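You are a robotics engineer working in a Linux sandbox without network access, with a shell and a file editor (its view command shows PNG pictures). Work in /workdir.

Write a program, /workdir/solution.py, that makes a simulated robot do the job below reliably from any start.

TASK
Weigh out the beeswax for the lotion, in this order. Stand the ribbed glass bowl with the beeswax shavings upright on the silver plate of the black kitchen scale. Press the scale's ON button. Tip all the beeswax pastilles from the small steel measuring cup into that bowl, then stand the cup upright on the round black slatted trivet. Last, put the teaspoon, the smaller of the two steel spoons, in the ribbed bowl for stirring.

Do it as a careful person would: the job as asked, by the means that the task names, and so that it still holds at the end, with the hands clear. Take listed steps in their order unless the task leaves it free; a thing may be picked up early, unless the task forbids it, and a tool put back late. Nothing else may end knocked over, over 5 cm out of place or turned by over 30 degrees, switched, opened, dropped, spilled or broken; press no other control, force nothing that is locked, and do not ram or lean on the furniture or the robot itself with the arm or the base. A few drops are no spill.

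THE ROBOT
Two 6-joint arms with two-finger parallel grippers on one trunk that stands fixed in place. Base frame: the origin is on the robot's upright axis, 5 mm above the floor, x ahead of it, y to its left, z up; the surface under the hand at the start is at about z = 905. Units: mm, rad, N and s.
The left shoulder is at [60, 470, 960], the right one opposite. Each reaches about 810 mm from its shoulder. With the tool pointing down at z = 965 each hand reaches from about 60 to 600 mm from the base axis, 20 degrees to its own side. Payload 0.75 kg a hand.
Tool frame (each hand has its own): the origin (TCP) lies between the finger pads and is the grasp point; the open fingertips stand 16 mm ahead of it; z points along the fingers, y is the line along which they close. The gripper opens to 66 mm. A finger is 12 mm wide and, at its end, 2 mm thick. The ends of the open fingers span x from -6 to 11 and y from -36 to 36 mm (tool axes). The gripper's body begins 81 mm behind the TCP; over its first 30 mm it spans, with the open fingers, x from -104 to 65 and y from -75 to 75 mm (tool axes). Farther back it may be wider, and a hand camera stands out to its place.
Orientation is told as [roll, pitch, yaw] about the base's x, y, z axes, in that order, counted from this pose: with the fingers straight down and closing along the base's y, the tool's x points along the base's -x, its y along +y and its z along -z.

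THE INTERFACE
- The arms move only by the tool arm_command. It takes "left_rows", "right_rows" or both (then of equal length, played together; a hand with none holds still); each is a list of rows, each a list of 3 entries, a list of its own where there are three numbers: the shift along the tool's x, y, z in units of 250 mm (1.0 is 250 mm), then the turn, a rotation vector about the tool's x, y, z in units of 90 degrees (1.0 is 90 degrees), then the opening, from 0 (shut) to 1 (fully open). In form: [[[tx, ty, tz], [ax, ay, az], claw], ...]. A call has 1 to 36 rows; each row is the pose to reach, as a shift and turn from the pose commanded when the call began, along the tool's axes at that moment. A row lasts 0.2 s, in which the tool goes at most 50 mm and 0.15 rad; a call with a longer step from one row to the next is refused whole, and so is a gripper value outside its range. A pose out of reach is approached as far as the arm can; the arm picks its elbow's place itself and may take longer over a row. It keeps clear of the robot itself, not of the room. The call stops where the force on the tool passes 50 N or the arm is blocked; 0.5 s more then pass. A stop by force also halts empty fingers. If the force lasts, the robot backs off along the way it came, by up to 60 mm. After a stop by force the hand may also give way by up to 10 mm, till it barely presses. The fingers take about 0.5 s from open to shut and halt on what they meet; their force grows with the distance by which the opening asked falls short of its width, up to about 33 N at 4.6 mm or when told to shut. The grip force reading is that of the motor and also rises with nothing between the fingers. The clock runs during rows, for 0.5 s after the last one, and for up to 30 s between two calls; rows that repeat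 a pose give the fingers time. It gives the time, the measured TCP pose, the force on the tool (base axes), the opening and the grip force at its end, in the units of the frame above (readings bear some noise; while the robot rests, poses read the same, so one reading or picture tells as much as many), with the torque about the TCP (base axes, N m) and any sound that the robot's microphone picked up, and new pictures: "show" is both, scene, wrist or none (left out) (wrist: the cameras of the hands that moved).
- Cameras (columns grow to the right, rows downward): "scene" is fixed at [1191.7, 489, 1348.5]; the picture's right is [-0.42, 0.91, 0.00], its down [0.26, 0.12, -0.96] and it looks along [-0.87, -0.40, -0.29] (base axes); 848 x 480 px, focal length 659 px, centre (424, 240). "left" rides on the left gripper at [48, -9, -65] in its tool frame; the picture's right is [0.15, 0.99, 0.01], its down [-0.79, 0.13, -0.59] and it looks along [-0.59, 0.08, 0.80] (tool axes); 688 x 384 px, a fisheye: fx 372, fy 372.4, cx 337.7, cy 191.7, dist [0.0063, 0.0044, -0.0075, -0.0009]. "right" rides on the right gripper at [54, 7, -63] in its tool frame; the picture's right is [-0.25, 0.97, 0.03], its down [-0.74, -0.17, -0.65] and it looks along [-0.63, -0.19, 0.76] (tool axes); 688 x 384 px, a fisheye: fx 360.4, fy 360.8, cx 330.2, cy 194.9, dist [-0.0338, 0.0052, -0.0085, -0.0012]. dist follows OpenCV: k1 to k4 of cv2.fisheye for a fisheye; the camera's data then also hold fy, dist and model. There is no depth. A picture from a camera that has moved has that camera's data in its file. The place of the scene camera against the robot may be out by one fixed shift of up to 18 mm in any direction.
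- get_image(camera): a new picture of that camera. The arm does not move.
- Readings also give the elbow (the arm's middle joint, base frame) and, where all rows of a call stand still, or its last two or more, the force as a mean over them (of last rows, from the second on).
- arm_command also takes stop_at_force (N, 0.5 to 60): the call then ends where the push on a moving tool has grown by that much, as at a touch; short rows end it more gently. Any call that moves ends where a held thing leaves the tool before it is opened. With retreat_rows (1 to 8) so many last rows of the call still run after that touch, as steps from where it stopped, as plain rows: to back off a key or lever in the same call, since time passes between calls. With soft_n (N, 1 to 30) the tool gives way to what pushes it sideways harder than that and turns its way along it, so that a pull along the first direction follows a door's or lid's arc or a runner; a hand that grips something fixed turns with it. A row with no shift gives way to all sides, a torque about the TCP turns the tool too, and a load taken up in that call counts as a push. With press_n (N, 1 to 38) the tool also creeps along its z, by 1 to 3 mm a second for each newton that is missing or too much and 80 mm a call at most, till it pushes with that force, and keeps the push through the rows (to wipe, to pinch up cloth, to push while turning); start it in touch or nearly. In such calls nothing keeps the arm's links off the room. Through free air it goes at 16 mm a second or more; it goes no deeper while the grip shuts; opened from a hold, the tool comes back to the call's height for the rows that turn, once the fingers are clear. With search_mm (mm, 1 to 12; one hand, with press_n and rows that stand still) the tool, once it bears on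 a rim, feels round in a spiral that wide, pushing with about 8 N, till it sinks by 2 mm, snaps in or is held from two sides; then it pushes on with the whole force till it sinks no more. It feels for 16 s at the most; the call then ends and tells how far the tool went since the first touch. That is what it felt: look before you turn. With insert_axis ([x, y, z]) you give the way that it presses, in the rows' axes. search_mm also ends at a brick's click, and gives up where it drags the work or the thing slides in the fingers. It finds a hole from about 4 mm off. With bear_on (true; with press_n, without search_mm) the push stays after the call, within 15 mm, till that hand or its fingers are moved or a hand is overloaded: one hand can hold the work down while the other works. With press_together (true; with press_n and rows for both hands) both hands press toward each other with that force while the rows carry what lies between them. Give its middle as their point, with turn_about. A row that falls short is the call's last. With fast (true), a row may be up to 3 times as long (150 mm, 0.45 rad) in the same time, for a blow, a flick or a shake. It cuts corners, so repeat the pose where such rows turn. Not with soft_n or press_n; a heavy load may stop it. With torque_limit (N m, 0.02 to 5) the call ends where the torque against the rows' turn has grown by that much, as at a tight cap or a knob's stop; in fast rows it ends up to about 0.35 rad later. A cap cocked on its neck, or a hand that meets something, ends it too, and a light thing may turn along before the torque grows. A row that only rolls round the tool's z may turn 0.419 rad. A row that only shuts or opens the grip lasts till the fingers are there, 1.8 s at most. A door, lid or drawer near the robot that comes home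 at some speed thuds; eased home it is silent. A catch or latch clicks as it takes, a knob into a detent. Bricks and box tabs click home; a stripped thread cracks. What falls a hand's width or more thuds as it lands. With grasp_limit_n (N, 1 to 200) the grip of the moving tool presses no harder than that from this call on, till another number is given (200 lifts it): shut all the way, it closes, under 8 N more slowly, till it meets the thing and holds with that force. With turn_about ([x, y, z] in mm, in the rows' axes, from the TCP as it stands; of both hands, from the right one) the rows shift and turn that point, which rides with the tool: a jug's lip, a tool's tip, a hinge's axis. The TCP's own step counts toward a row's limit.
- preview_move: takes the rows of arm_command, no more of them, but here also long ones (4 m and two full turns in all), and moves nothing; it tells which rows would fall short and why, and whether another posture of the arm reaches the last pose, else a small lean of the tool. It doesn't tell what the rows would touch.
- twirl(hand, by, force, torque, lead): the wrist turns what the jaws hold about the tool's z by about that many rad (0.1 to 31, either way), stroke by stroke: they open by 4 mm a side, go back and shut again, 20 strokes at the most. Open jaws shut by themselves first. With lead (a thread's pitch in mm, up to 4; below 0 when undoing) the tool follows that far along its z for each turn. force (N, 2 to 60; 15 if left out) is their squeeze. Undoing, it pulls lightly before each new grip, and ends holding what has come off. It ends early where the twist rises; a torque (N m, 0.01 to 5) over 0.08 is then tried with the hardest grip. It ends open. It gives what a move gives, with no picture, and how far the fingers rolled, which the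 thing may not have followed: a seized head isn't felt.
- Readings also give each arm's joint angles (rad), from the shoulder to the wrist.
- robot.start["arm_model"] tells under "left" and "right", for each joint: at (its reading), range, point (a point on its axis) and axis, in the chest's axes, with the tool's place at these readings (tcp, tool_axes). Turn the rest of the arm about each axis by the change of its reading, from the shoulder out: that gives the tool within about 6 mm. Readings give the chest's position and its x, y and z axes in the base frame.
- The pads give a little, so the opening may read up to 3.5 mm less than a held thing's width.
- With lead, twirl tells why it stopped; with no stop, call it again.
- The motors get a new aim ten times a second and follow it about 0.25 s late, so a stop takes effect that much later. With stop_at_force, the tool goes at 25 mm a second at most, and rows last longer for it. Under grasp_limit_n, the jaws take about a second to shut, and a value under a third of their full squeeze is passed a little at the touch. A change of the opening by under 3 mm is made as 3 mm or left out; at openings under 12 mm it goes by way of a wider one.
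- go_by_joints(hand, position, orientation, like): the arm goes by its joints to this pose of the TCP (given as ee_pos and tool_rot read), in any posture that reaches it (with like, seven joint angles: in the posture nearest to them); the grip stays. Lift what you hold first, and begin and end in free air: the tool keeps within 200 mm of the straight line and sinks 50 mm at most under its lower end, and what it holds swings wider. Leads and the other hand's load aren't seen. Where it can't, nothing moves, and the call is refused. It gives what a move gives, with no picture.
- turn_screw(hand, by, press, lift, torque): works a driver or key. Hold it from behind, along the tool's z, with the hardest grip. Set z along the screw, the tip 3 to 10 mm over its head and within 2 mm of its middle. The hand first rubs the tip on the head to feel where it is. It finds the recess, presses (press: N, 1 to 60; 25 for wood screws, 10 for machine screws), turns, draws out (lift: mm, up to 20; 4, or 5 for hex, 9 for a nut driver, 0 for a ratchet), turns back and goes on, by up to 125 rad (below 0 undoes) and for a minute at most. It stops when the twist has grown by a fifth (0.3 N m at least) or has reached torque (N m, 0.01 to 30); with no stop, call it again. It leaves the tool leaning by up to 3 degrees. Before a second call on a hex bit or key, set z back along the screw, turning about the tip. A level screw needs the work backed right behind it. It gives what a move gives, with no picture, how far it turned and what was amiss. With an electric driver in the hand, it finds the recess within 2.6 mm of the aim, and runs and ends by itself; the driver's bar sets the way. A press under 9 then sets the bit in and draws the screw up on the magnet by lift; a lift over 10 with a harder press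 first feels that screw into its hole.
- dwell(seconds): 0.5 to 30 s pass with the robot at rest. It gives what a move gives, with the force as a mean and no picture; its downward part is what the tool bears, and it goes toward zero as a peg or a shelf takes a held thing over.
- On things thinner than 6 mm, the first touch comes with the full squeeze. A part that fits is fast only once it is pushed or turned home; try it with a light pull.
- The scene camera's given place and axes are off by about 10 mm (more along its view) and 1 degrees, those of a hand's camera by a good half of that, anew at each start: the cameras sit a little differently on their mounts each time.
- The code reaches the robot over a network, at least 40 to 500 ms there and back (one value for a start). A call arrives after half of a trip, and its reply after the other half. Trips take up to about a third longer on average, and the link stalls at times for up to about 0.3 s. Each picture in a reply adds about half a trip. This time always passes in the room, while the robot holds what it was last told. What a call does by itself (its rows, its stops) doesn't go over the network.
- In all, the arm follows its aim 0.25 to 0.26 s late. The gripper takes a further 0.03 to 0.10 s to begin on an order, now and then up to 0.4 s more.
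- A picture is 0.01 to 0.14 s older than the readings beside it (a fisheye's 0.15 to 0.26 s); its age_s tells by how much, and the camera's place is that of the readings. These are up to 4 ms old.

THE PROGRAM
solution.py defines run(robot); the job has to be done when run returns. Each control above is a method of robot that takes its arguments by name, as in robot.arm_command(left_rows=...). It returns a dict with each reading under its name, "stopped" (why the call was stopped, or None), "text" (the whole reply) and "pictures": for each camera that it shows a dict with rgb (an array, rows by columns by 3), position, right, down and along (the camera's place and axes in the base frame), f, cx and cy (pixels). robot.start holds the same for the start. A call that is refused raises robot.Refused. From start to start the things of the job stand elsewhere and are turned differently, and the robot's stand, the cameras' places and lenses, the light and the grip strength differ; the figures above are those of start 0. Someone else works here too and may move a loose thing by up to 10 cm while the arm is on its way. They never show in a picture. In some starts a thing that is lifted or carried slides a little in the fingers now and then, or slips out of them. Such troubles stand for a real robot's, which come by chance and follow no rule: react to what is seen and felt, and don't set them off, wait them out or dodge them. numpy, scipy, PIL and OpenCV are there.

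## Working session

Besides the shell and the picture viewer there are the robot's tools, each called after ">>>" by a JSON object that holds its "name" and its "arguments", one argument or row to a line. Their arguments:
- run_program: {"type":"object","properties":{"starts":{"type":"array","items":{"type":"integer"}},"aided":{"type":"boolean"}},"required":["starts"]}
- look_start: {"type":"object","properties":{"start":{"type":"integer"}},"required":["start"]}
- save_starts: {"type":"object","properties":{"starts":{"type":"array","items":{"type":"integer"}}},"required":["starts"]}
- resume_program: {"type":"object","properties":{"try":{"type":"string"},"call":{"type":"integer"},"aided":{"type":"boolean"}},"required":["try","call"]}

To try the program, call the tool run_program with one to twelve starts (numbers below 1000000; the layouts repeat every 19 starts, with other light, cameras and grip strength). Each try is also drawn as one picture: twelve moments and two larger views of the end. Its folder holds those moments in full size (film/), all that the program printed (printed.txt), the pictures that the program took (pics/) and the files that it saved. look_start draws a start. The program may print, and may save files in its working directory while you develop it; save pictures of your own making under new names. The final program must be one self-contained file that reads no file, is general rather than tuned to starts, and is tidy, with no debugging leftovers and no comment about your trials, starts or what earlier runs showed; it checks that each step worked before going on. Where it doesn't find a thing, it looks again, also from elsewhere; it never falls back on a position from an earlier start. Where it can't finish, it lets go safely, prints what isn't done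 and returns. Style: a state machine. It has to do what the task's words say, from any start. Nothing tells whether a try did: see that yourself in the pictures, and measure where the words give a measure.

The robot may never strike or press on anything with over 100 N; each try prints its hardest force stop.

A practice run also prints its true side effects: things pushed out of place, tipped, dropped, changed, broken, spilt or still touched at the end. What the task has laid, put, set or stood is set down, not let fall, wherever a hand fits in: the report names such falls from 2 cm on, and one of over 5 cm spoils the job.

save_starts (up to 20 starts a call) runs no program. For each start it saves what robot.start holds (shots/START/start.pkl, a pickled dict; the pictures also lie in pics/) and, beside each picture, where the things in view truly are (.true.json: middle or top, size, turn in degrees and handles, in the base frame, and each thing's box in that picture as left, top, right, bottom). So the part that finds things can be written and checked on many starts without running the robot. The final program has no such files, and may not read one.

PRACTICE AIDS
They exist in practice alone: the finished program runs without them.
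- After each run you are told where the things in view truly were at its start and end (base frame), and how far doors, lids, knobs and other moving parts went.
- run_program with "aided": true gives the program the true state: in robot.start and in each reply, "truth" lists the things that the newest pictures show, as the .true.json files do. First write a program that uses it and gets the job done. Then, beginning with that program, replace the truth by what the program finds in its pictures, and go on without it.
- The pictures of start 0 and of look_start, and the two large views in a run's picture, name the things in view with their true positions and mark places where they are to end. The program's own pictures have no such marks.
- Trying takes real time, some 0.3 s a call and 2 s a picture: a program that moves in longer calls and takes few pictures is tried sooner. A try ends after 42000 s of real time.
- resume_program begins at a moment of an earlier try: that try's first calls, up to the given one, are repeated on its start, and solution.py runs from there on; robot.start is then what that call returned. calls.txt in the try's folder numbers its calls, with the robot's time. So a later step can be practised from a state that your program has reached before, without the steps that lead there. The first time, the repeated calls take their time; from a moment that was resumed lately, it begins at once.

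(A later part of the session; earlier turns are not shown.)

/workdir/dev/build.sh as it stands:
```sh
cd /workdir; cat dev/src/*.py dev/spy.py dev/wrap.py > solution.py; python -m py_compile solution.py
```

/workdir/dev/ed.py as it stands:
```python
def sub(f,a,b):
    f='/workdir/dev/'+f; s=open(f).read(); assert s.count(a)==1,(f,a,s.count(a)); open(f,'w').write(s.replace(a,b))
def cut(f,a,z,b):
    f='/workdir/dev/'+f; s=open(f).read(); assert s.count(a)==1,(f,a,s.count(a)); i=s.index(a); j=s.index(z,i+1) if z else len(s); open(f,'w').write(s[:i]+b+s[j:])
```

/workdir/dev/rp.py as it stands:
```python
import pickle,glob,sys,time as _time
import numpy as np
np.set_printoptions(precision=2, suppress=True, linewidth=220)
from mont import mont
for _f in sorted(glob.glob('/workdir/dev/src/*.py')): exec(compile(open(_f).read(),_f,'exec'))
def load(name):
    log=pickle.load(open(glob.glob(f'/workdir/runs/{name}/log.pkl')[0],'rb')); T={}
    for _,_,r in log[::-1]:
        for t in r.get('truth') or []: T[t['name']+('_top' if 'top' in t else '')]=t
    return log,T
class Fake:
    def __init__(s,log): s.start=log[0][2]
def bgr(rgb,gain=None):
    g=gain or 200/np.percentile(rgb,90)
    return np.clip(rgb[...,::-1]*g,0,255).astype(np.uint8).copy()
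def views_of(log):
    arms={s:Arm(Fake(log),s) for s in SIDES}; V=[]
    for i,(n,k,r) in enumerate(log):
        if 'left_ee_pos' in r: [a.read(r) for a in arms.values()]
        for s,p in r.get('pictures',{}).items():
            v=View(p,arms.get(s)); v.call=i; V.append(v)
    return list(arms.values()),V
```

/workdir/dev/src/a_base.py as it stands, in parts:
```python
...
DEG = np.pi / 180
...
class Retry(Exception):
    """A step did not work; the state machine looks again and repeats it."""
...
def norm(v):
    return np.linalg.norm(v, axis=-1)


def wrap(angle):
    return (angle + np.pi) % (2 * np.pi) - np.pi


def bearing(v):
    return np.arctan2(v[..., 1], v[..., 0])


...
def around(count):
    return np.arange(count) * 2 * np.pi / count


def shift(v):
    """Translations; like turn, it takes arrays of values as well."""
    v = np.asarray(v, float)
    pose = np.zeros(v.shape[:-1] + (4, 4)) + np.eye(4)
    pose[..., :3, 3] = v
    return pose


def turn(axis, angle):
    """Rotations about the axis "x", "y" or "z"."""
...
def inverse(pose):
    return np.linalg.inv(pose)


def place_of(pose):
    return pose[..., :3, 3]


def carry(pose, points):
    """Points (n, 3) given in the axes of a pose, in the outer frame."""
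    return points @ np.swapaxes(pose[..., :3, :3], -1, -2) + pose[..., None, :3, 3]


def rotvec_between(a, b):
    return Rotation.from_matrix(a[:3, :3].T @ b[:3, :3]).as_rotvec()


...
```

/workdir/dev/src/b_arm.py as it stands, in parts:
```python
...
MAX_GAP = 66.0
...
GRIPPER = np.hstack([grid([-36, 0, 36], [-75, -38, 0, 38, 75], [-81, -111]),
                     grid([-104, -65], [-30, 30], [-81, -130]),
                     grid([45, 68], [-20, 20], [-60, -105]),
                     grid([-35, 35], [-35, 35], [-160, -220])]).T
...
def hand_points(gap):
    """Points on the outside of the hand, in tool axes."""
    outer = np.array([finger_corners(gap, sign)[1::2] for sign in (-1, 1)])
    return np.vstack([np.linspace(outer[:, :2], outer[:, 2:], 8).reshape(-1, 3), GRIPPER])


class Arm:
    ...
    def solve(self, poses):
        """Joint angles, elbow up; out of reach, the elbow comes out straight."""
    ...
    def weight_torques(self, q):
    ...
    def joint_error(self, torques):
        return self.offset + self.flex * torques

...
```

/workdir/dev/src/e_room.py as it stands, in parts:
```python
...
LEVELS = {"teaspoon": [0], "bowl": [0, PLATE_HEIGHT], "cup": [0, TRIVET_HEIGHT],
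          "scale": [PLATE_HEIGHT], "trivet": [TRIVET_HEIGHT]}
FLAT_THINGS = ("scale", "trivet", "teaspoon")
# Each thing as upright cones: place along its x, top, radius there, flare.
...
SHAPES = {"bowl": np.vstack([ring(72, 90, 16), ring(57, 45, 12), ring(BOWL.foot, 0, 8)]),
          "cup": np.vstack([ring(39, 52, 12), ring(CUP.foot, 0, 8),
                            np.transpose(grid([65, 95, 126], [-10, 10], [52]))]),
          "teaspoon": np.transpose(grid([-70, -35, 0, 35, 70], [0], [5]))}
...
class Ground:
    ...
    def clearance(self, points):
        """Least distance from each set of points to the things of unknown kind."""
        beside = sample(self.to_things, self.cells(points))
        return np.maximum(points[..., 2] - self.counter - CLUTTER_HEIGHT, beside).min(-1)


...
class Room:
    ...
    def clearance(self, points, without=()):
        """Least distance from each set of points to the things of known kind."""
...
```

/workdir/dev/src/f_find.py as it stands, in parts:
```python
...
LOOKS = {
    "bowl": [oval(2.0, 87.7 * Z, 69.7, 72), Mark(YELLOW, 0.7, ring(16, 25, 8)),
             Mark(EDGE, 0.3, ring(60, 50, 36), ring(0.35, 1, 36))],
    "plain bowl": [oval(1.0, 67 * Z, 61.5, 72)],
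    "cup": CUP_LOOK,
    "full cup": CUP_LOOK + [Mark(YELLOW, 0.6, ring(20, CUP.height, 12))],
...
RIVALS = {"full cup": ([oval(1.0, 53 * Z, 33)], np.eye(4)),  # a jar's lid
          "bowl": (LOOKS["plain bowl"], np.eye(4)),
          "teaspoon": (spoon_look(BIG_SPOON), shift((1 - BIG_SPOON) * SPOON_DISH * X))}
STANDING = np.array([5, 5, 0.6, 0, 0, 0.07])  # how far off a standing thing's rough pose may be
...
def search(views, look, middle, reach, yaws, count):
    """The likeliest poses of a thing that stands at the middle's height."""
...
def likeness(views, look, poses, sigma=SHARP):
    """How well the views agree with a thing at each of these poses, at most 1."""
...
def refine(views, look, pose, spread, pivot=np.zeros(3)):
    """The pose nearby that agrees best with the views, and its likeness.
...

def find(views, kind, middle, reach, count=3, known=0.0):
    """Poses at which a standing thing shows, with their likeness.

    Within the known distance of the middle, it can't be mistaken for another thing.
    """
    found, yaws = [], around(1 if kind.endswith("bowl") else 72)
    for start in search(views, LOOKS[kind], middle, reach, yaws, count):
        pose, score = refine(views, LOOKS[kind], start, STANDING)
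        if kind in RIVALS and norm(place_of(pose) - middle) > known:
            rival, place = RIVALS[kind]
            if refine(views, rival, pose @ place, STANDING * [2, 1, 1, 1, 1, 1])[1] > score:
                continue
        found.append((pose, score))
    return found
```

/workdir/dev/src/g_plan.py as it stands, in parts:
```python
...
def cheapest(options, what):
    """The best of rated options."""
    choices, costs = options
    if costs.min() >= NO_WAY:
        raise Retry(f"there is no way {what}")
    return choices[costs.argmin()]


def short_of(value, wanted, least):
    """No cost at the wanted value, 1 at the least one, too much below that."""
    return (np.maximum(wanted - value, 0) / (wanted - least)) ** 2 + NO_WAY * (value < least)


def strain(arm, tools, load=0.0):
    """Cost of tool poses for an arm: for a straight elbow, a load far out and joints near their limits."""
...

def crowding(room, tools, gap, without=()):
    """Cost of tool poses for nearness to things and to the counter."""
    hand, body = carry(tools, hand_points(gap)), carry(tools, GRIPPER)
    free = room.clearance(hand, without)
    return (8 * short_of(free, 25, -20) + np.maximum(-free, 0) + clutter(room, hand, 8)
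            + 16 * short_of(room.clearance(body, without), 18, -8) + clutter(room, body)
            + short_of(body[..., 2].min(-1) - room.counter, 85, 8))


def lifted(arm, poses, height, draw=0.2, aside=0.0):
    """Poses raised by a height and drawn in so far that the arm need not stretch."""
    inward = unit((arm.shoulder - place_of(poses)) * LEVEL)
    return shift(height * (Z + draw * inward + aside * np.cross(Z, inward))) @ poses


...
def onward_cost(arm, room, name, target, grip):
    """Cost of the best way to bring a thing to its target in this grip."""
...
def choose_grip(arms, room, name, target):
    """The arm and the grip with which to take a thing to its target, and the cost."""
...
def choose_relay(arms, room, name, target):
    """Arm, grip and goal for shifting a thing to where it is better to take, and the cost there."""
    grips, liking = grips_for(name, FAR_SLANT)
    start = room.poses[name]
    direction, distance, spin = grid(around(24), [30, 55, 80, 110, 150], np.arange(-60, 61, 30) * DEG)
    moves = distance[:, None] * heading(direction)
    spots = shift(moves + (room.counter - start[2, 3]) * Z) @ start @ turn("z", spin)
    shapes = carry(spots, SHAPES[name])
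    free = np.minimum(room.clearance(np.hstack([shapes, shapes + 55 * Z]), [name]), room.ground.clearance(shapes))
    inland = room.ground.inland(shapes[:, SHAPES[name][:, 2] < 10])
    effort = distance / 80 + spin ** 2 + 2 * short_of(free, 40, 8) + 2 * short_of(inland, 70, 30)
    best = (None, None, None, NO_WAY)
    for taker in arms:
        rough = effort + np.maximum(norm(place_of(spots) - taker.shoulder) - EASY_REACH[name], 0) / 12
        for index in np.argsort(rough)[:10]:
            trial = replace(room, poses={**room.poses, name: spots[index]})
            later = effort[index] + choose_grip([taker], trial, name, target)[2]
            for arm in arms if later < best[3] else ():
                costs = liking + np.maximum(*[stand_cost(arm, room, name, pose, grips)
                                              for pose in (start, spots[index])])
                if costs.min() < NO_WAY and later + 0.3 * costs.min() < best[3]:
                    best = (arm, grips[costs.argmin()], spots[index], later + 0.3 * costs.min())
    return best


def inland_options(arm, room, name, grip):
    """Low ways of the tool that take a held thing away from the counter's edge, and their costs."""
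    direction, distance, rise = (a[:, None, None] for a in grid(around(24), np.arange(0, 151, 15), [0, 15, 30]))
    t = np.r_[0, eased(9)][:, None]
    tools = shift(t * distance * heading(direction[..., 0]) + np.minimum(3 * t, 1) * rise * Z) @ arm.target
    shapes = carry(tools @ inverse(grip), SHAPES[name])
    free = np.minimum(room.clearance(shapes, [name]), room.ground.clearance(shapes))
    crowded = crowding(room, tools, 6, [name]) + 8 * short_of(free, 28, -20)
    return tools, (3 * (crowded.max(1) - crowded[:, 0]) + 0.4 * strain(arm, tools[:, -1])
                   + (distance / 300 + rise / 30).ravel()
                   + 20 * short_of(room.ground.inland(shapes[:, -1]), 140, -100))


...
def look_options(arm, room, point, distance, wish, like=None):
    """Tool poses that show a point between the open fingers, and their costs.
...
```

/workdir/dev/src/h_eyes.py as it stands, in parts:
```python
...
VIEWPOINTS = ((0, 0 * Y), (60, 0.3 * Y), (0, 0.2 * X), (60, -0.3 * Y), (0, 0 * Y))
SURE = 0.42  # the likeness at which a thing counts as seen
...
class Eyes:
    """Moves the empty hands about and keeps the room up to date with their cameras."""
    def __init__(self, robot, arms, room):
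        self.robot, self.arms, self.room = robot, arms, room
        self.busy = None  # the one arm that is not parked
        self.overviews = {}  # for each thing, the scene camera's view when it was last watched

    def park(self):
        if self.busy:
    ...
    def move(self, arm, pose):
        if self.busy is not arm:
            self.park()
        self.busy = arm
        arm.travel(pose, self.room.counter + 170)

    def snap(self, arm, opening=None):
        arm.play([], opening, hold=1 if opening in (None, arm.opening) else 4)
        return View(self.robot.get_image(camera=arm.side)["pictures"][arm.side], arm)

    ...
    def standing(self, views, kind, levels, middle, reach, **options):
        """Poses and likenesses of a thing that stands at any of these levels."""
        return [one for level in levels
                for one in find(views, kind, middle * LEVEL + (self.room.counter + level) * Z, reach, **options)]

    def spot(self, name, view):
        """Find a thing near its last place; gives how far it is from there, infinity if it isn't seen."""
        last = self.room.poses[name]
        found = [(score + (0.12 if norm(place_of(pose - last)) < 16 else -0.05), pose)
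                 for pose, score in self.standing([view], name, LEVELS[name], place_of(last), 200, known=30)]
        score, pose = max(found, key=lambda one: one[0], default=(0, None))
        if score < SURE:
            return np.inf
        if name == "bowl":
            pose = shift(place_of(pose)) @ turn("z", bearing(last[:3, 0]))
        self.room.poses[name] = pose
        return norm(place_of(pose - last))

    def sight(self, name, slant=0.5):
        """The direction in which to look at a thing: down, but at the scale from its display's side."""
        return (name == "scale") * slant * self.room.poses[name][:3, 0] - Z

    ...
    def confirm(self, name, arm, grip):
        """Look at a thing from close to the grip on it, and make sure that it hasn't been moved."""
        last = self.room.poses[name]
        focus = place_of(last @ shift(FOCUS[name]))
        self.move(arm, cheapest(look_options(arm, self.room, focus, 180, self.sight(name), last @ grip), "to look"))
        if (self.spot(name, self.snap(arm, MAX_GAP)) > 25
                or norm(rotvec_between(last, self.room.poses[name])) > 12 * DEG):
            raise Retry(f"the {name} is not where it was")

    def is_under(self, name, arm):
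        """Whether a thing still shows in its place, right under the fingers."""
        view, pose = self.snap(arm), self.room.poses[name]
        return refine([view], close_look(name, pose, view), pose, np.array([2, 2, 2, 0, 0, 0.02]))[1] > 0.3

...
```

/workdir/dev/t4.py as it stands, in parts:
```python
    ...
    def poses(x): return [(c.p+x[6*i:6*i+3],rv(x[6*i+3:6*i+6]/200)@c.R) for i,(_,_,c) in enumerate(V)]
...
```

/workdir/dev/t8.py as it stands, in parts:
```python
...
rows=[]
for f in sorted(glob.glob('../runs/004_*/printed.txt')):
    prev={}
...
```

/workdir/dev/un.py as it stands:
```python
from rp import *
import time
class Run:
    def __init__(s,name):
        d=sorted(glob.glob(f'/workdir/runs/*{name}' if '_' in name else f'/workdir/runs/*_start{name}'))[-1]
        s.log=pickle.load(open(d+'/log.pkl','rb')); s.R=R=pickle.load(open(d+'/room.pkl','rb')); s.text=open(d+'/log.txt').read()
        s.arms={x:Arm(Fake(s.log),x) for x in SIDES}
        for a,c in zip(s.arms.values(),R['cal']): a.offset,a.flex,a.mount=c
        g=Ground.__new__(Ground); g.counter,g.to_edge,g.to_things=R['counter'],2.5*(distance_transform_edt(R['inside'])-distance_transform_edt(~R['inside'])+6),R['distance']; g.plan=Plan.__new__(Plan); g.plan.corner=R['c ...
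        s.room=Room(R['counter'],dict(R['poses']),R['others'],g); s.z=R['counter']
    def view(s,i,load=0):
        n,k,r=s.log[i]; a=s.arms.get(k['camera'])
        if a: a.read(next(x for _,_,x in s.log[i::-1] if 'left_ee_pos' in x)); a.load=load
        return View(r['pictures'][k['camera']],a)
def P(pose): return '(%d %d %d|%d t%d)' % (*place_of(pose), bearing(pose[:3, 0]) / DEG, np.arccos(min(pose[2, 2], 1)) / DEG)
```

View /workdir/view/m.png

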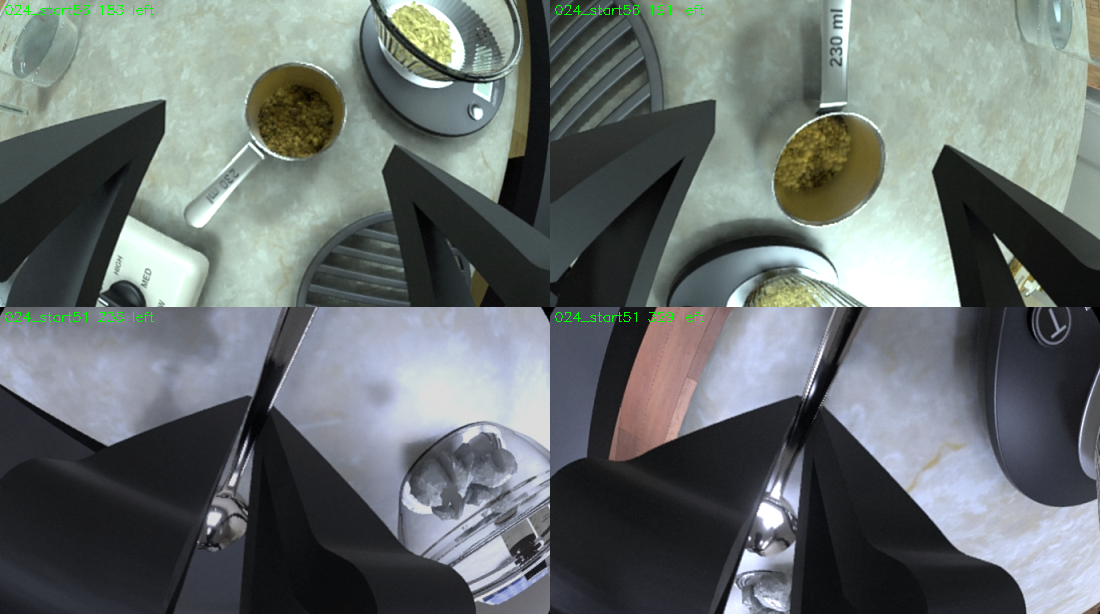

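```bash
cd /workdir/dev && python3 - <<'E'
from ed import *
cut('src/f_find.py','def find(views',None,'''def find(views, kind, middle, reach, count=3, last_yaw=None):
    """Poses at which a standing thing shows, with their likeness.

    Given the yaw with which it last stood at the middle, it is tried there too,
    and can't be mistaken there for another thing.
    """
    starts = search(views, LOOKS[kind], middle, reach, around(1 if kind.endswith("bowl") else 72), count)
    if last_yaw is not None:
        starts.append(shift(middle) @ turn("z", last_yaw))
    found = []
    for start in starts:
        pose, score = refine(views, LOOKS[kind], start, STANDING)
        if kind in RIVALS and (last_yaw is None or norm(place_of(pose) - middle) > 30):
            rival, place = RIVALS[kind]
            if refine(views, rival, pose @ place, STANDING * [2, 1, 1, 1, 1, 1])[1] > score:
                continue
        found.append((pose, score))
    return found


''')
cut('src/h_eyes.py','''        last = self.room.poses[name]
        found = [''','''        self.room.poses[name] = pose''','''        last = self.room.poses[name]
        yaw = bearing(last[:3, 0])
        found = [(score + (0.12 if norm(place_of(pose - last)) < 16 else -0.05), pose)
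                 for pose, score in self.standing([view], name, LEVELS[name], place_of(last), 200, last_yaw=yaw)]
        score, pose = max(found, key=lambda one: one[0], default=(0, None))
        if score < SURE:
            return np.inf
        if name in ROUND_THINGS:
            pose = shift(place_of(pose)) @ turn("z", yaw)
''')
sub('src/e_room.py','FLAT_THINGS = ("scale", "trivet", "teaspoon")','FLAT_THINGS, ROUND_THINGS = ("scale", "trivet", "teaspoon"), ("bowl", "trivet")')
cut('src/h_eyes.py','''        self.move(arm, cheapest(look_options(arm, self.room, focus, 180''','''    def is_under''','''        farther, aside = VIEWPOINTS[self.doubts[name] % len(VIEWPOINTS)]
        options = look_options(arm, self.room, focus, 180 + farther, self.sight(name) + aside, last @ grip)
        self.move(arm, cheapest(options, "to look"))
        if (self.spot(name, self.snap(arm, MAX_GAP)) > 25
                or norm(rotvec_between(last, self.room.poses[name])) > 12 * DEG):
            self.doubts[name] += 1
            raise Retry(f"the {name} is not where it was")

''')
sub('src/h_eyes.py','''when it was last watched
''','''when it was last watched
        self.doubts = Counter()  # for each thing, how often a second look has not borne out the first
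''')
sub('src/g_plan.py','''def crowding(''','''def open_space(room, name, points):
    """Least distance to other things from sets of a thing's points, and from the way up from them."""
    lifts = [room.clearance(points + height * Z, [name]) for height in (0, 50, 85)]
    return np.min([*lifts, room.ground.clearance(points)], 0)


def crowding(''')
sub('src/g_plan.py','''    free = np.minimum(room.clearance(np.hstack([shapes, shapes + 55 * Z]), [name]), room.ground.clearance(shapes))
    inland = room''','''    free, inland = open_space(room, name, shapes), room''')
sub('src/g_plan.py','''    free = np.minimum(room.clearance(shapes, [name]), room.ground.clearance(shapes))
    crowded = crowding(room, tools, 6, [name]) + 8 * short_of(free, 28, -20)''','''    crowded = crowding(room, tools, 6, [name]) + 8 * short_of(open_space(room, name, shapes), 22, -26)''')
E
sh build.sh; python3 - <<'E'
from un import *
r=Run('024_start56'); r.room.poses['cup']=shift([571,104,r.z])@turn('z',66*DEG)
e=Eyes(None,[],r.room); v=r.view(191); print([(P(p),round(c,2)) for p,c in e.standing([v],'cup',[0,18],np.array([571,104,0.]),200,last_yaw=66*DEG)]); print(e.spot('cup',v),P(r.room.poses['cup']))
E
python3 r3.py '02[234]' 0 > /tmp/a0 & python3 r3.py '02[234]' 1; wait; cat /tmp/a0
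```

```text
[('(570 104 904|179 t0)', np.float64(0.55)), ('(488 52 903|-64 t0)', np.float64(0.22)), ('(575 31 903|137 t0)', np.float64(0.24)), ('(570 104 904|66 t0)', np.float64(0.6)), ('(563 120 921|-179 t0)', np.float64(0.37)), ('(488 86 921|-58 t0)', np.float64(0.25)), ('(571 19 921|119 t0)', np.float64(0.18)), ('(563 114 920|64 t0)', np.float64(0.36))]
0.9490390164043736 (570 104 904|66 t0)
022_start33 | cup c1000.0 relay 7.4 -> c4.0 tip -148 lee 24 body 21 | teaspoon c2.8 edge -1 -> 101 move [101. -27.]
022_start39 | cup c1000.0 relay 6.1 -> c3.6 tip -148 lee 24 body 21 | teaspoon c1.0 edge -18 -> 103 move [120.   0.]
022_start41 | cup c6.0 tip -99 lee 12 body 26 | teaspoon c1.1 edge 0 -> 95 move [91. 52.]
023_start44 | cup c1000.0 relay 5.7 -> c1.8 tip -99 lee 12 body 22 | teaspoon c1.5 edge 0 -> 122 move [117.  67.]
023_start46 | cup c8.7 relay 7.5 tip 131 lee 24 body 26 | teaspoon c1.1 edge 5 -> 123 move [116.  31.]
023_start48 | cup c1.6 tip 99 lee 12 body 22 | teaspoon c0.5 edge -17 -> 132 move [150.   0.]
023_start50 | cup c2.1 tip -116 lee 12 body 20 | teaspoon c1.1 edge -9 -> 52 move [60.  0.]
024_start51 | cup c2.8 tip 99 lee 24 body 20 | teaspoon c1.7 edge 3 -> 94 move [87. 23.]
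024_start53 | cup c4.8 tip -147 lee 24 body 21 | teaspoon c1.2 edge -2 -> 133 move [130.  35.]
024_start55 | cup c2.3 tip -99 lee 24 body 23 | teaspoon c0.4 edge 0 -> 134 move [135.   0.]
022_start23 | cup c5.2 tip -99 lee 12 body 26 | teaspoon c1.3 edge 5 -> 88 move [78. 45.]
022_start38 | cup c1000.0 relay 5.8 -> c3.4 tip 148 lee 24 body 21 | teaspoon c8.1 relay 8.6 edge 4 -> 20 move [13. -8.]
022_start40 | cup c1000.0 relay 4.9 -> c2.2 tip 99 lee 12 body 22 | teaspoon c4.4 edge 1 -> 92 move [91. 52.]
022_start43 | cup c1000.0 relay 5.4 -> c3.0 tip -116 lee 12 body 20 | teaspoon c0.8 edge 5 -> 140 move [130.  35.]
023_start45 | cup c4.1 tip 148 lee 24 body 21 | teaspoon c3.8 edge 7 -> 48 move [39. 22.]
023_start47 | cup c1000.0 relay 9.2 -> c5.3 tip 163 lee 36 body 25 | teaspoon c1.5 edge -5 -> 87 move [90.  0.]
023_start49 | cup c2.6 tip 116 lee 12 body 20 | teaspoon c2.3 edge 7 -> 53 move [43. 12.]
024_start42 | cup c5.1 tip -99 lee 12 body 26 | teaspoon c1.2 edge 1 -> 98 move [91. 52.]
024_start52 | cup c1000.0 relay 7.1 -> c3.8 tip -148 lee 24 body 21 | teaspoon c3.0 edge 2 -> 106 move [101. -27.]
024_start54 | cup c4.1 tip 148 lee 24 body 21 | teaspoon c0.6 edge 5 -> 125 move [120.   0.]
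024_start56 | cup c9.8 relay 7.7 -> c5.4 tip 163 lee 36 body 25 | teaspoon c5.0 edge 13 -> 54 move [ 39. 145.]
```

```bash
cd /workdir/dev && python3 - <<'E'
from ed import *
cut('src/h_eyes.py','''        last = self.room.poses[name]
        yaw =''','''        score, pose = max(found''','''        def credit(pose):
            if norm(place_of(pose - last)) > 16:
                return -0.05
            return 0.09 + 0.04 * (abs(wrap(bearing(pose[:3, 0]) - yaw)) < 12 * DEG)

        last = self.room.poses[name]
        yaw = bearing(last[:3, 0])
        found = [(score + credit(pose), pose)
                 for pose, score in self.standing([view], name, LEVELS[name], place_of(last), 200, last_yaw=yaw)]
''')
E
grep -h "others" ../runs/02[234]*/log.txt | sed 's/ 9[0-9][0-9]|[-0-9]* t0//g' | cut -c1-100; ls -d ../runs/02[234]* | tr '\n' ' ' | sed 's/..\/runs\///g'
```

```text
67   others (418 -93) (567 -150) (573 583)
72   others (528 -323) (396 -249) (641 401)
67   others (553 -267) (413 -212)
68   others (538 -315) (398 -257) (678 373)
72   others (527 -254) (389 -186)
67   others (491 -203) (346 -142) (531 531)
67   others (416 -420) (609 252) (557 -484)
67   others (519 -211) (377 -156) (526 528)
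67   others (376 -193) (516 -251)
67   others (596 -426) (451 -370) (600 311)
70   others (423 -293) (564 -357)
76   others (526 42) (387 97) (666 720)
72   others (543 -183) (397 -134)
67   others (467 -210) (326 -139)
68   others (418 -95) (563 -150)
67   others (532 -189) (383 -134) (516 547)
67   others (529 -323) (397 -251) (640 402)
66   others (448 -476) (590 -527)
66   others (472 -598) (338 -522)
66   others (434 -834) (307 -754) (694 -175) (581 -117)
67   others (561 -326) (426 -255) (641 402)
022_start23 022_start33 022_start38 022_start39 022_start40 022_start41 022_start43 023_start44 023_start45 023_start46 023_start47 023_start48 023_start49 023_start50 024_start42 024_start51 024_start52 024_start53 024_start54 024_start55 024_start56 
```

```bash
cd /workdir/dev && cat > r9.py <<'E'
from un import *
for name in sys.argv[1:]:
    r=Run(name); room=r.room; arms=list(r.arms.values()); room.poses['bowl']=room.poses['scale'].copy(); room.poses['cup']=room.poses['trivet']; n='teaspoon'
    arm,grip,c=choose_grip(arms,room,n,'bowl'); t=room.poses[n]@grip
    print(name,P(room.poses[n]),P(room.poses['bowl']),arm.side,'c%.1f'%c,'z',t[:3,2],'strain',strain(arm,t),'crowd',crowding(room,t,28,[n]),'body',room.clearance(carry(t,GRIPPER),[n]),room.ground.clearance(carry(t,hand_points(28))),onward_cost(arm,room,n,'bowl',grip))
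    arm.goal=arm.solve(lifted(arm,t,22)); arm.goal-=arm.joint_error(arm.weight_torques(arm.goal))
    tools,c=inland_options(arm,room,n,grip); shapes=carry(tools@inverse(grip),SHAPES[n]); e=room.ground.inland(shapes[:,-1])
    for lo in (-50,50,90):
        k=np.where(e>lo,c,1e9).argmin(); print('  ',place_of(tools[k,-1]-tools[k,0]).round(),'c%.1f e%d'%(c[k],e[k]),open_space(room,n,shapes[k])[::2].round(),crowding(room,tools[k],6,[n])[::2].round(1),strain(arm,tools[k,-1]).round(1))
E
python3 r9.py 022_start38 023_start45 023_start49 023_start50 024_start56
```

```text
022_start38 (368 -95 906|9 t0) (455 35 926|-11 t0) left c8.1 z [ 0.23 -0.3  -0.93] strain 1.1847620437068662 crowd 0.2193685875894241 body 19.022266289119855 122.78473538928309 1.2192922284422858
   [13. -8.  0.] c6.2 e20 [30. 31. 32. 34. 36. 38.] [0. 0. 0. 0. 0. 0.] 2.9
   [52. 30. 30.] c23.5 e61 [30. 27. 33. 28. 23. 20.] [0.  0.7 0.2 0.2 0.8 3.4] 2.4
   [91. 52. 30.] c94.6 e101 [30. 24. 27. 20. 11.  5.] [ 0.   2.4  0.2  4.1 15.4 24.8] 3.0
023_start45 (340 -66 912|11 t0) (412 78 932|-12 t0) left c3.8 z [ 0.21 -0.16 -0.96] strain 0.8008334305688847 crowd 0.02217359717825833 body 31.91755625099421 104.07883746991212 0.11278308562286199
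   [39. 22. 30.] c5.2 e48 [42. 40. 37. 36. 36. 36.] [0.  0.  0.  0.  0.  0.1] 1.6
   [43. 12. 15.] c8.4 e53 [42. 42. 41. 41. 40. 40.] [0.  0.  0.5 0.5 0.5 1.3] 2.3
   [78. 45. 30.] c30.4 e90 [42. 39. 36. 36. 30. 26.] [0.  0.2 0.  0.5 2.  9.2] 1.7
023_start49 (353 -29 903|18 t0) (424 116 922|14 t0) left c2.3 z [ 0.2  -0.04 -0.98] strain 0.6287955310976296 crowd 0.3676814304223327 body 30.870767529379123 135.11470598268627 0.01629264156767169
   [43. 12. 15.] c4.5 e53 [26. 26. 25. 26. 27. 28.] [0.  0.  0.  0.  0.  0.1] 2.0
   [43. 12. 15.] c4.5 e53 [26. 26. 25. 26. 27. 28.] [0.  0.  0.  0.  0.  0.1] 2.0
   [78. 45. 30.] c19.6 e90 [26. 23. 35. 31. 28. 24.] [0.  0.  0.  0.  1.4 3.1] 1.6
023_start50 (293 -25 908|11 t0) (379 103 927|-11 t0) left c1.1 z [ 0.17  0.03 -0.98] strain 0.29165693543611654 crowd 0.3872725369079373 body 23.92015051048476 100.15025109277448 1.4732743957474187e-05
   [60.  0. 15.] c4.6 e52 [26. 27. 28. 32. 34. 36.] [0.  0.  0.  0.  0.  0.1] 2.5
   [60.  0. 15.] c4.6 e52 [26. 27. 28. 32. 34. 36.] [0.  0.  0.  0.  0.  0.1] 2.5
   [101.  27.  30.] c10.3 e94 [26. 24. 33. 32. 29. 28.] [0.  0.  0.  0.2 1.1 2.2] 2.7
024_start56 (338 -242 903|84 t0) (471 -18 923|-3 t0) right c5.0 z [ 0.19 -0.19 -0.96] strain 0.006995508803991023 crowd 2.19474163955628 body 29.491714586123507 142.0867754121088 0.3948795508921905
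   [ 39. 145.  30.] c4.3 e54 [29. 28. 26. 20. 27. 22.] [0.4 0.5 0.2 0.  0.  0. ] 0.0
   [ 39. 145.  30.] c4.3 e54 [29. 28. 26. 20. 27. 22.] [0.4 0.5 0.2 0.  0.  0. ] 0.0
   [ 75. 130.  30.] c9.9 e90 [29. 23. 13. -1. -2. -2.] [0.4 0.9 1.1 0.3 0.  0.3] 0.0
```

```bash
cd /workdir/dev && python3 - <<'E'
from ed import *
sub('src/g_plan.py','[0, 15, 30]))','[0, 15, 30, 45]))')
E
sh build.sh; python3 r9.py 022_start38 023_start45 | cut -c1-150
```

```text
022_start38 (368 -95 906|9 t0) (455 35 926|-11 t0) left c8.1 z [ 0.23 -0.3  -0.93] strain 1.1847620437068662 crowd 0.2193685875894241 body 19.02226628
   [13. -8.  0.] c6.2 e20 [30. 31. 32. 34. 36. 38.] [0. 0. 0. 0. 0. 0.] 2.9
   [42. 42. 45.] c11.3 e52 [30. 25. 29. 20. 13. 13.] [0.  0.8 0.  0.  0.6 1.6] 1.3
   [91. 52. 30.] c94.6 e101 [30. 24. 27. 20. 11.  5.] [ 0.   2.4  0.2  4.1 15.4 24.8] 3.0
023_start45 (340 -66 912|11 t0) (412 78 932|-12 t0) left c3.8 z [ 0.21 -0.16 -0.96] strain 0.8008334305688847 crowd 0.02217359717825833 body 31.917556
   [39. 22. 30.] c5.2 e48 [42. 40. 37. 36. 36. 36.] [0.  0.  0.  0.  0.  0.1] 1.6
   [52. 30. 45.] c7.4 e62 [42. 40. 45. 40. 37. 33.] [0.  0.  0.  0.  0.2 0.7] 2.3
   [78. 45. 45.] c10.7 e90 [42. 39. 41. 36. 29. 25.] [0.  0.2 0.  0.2 1.3 2.2] 2.4
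```

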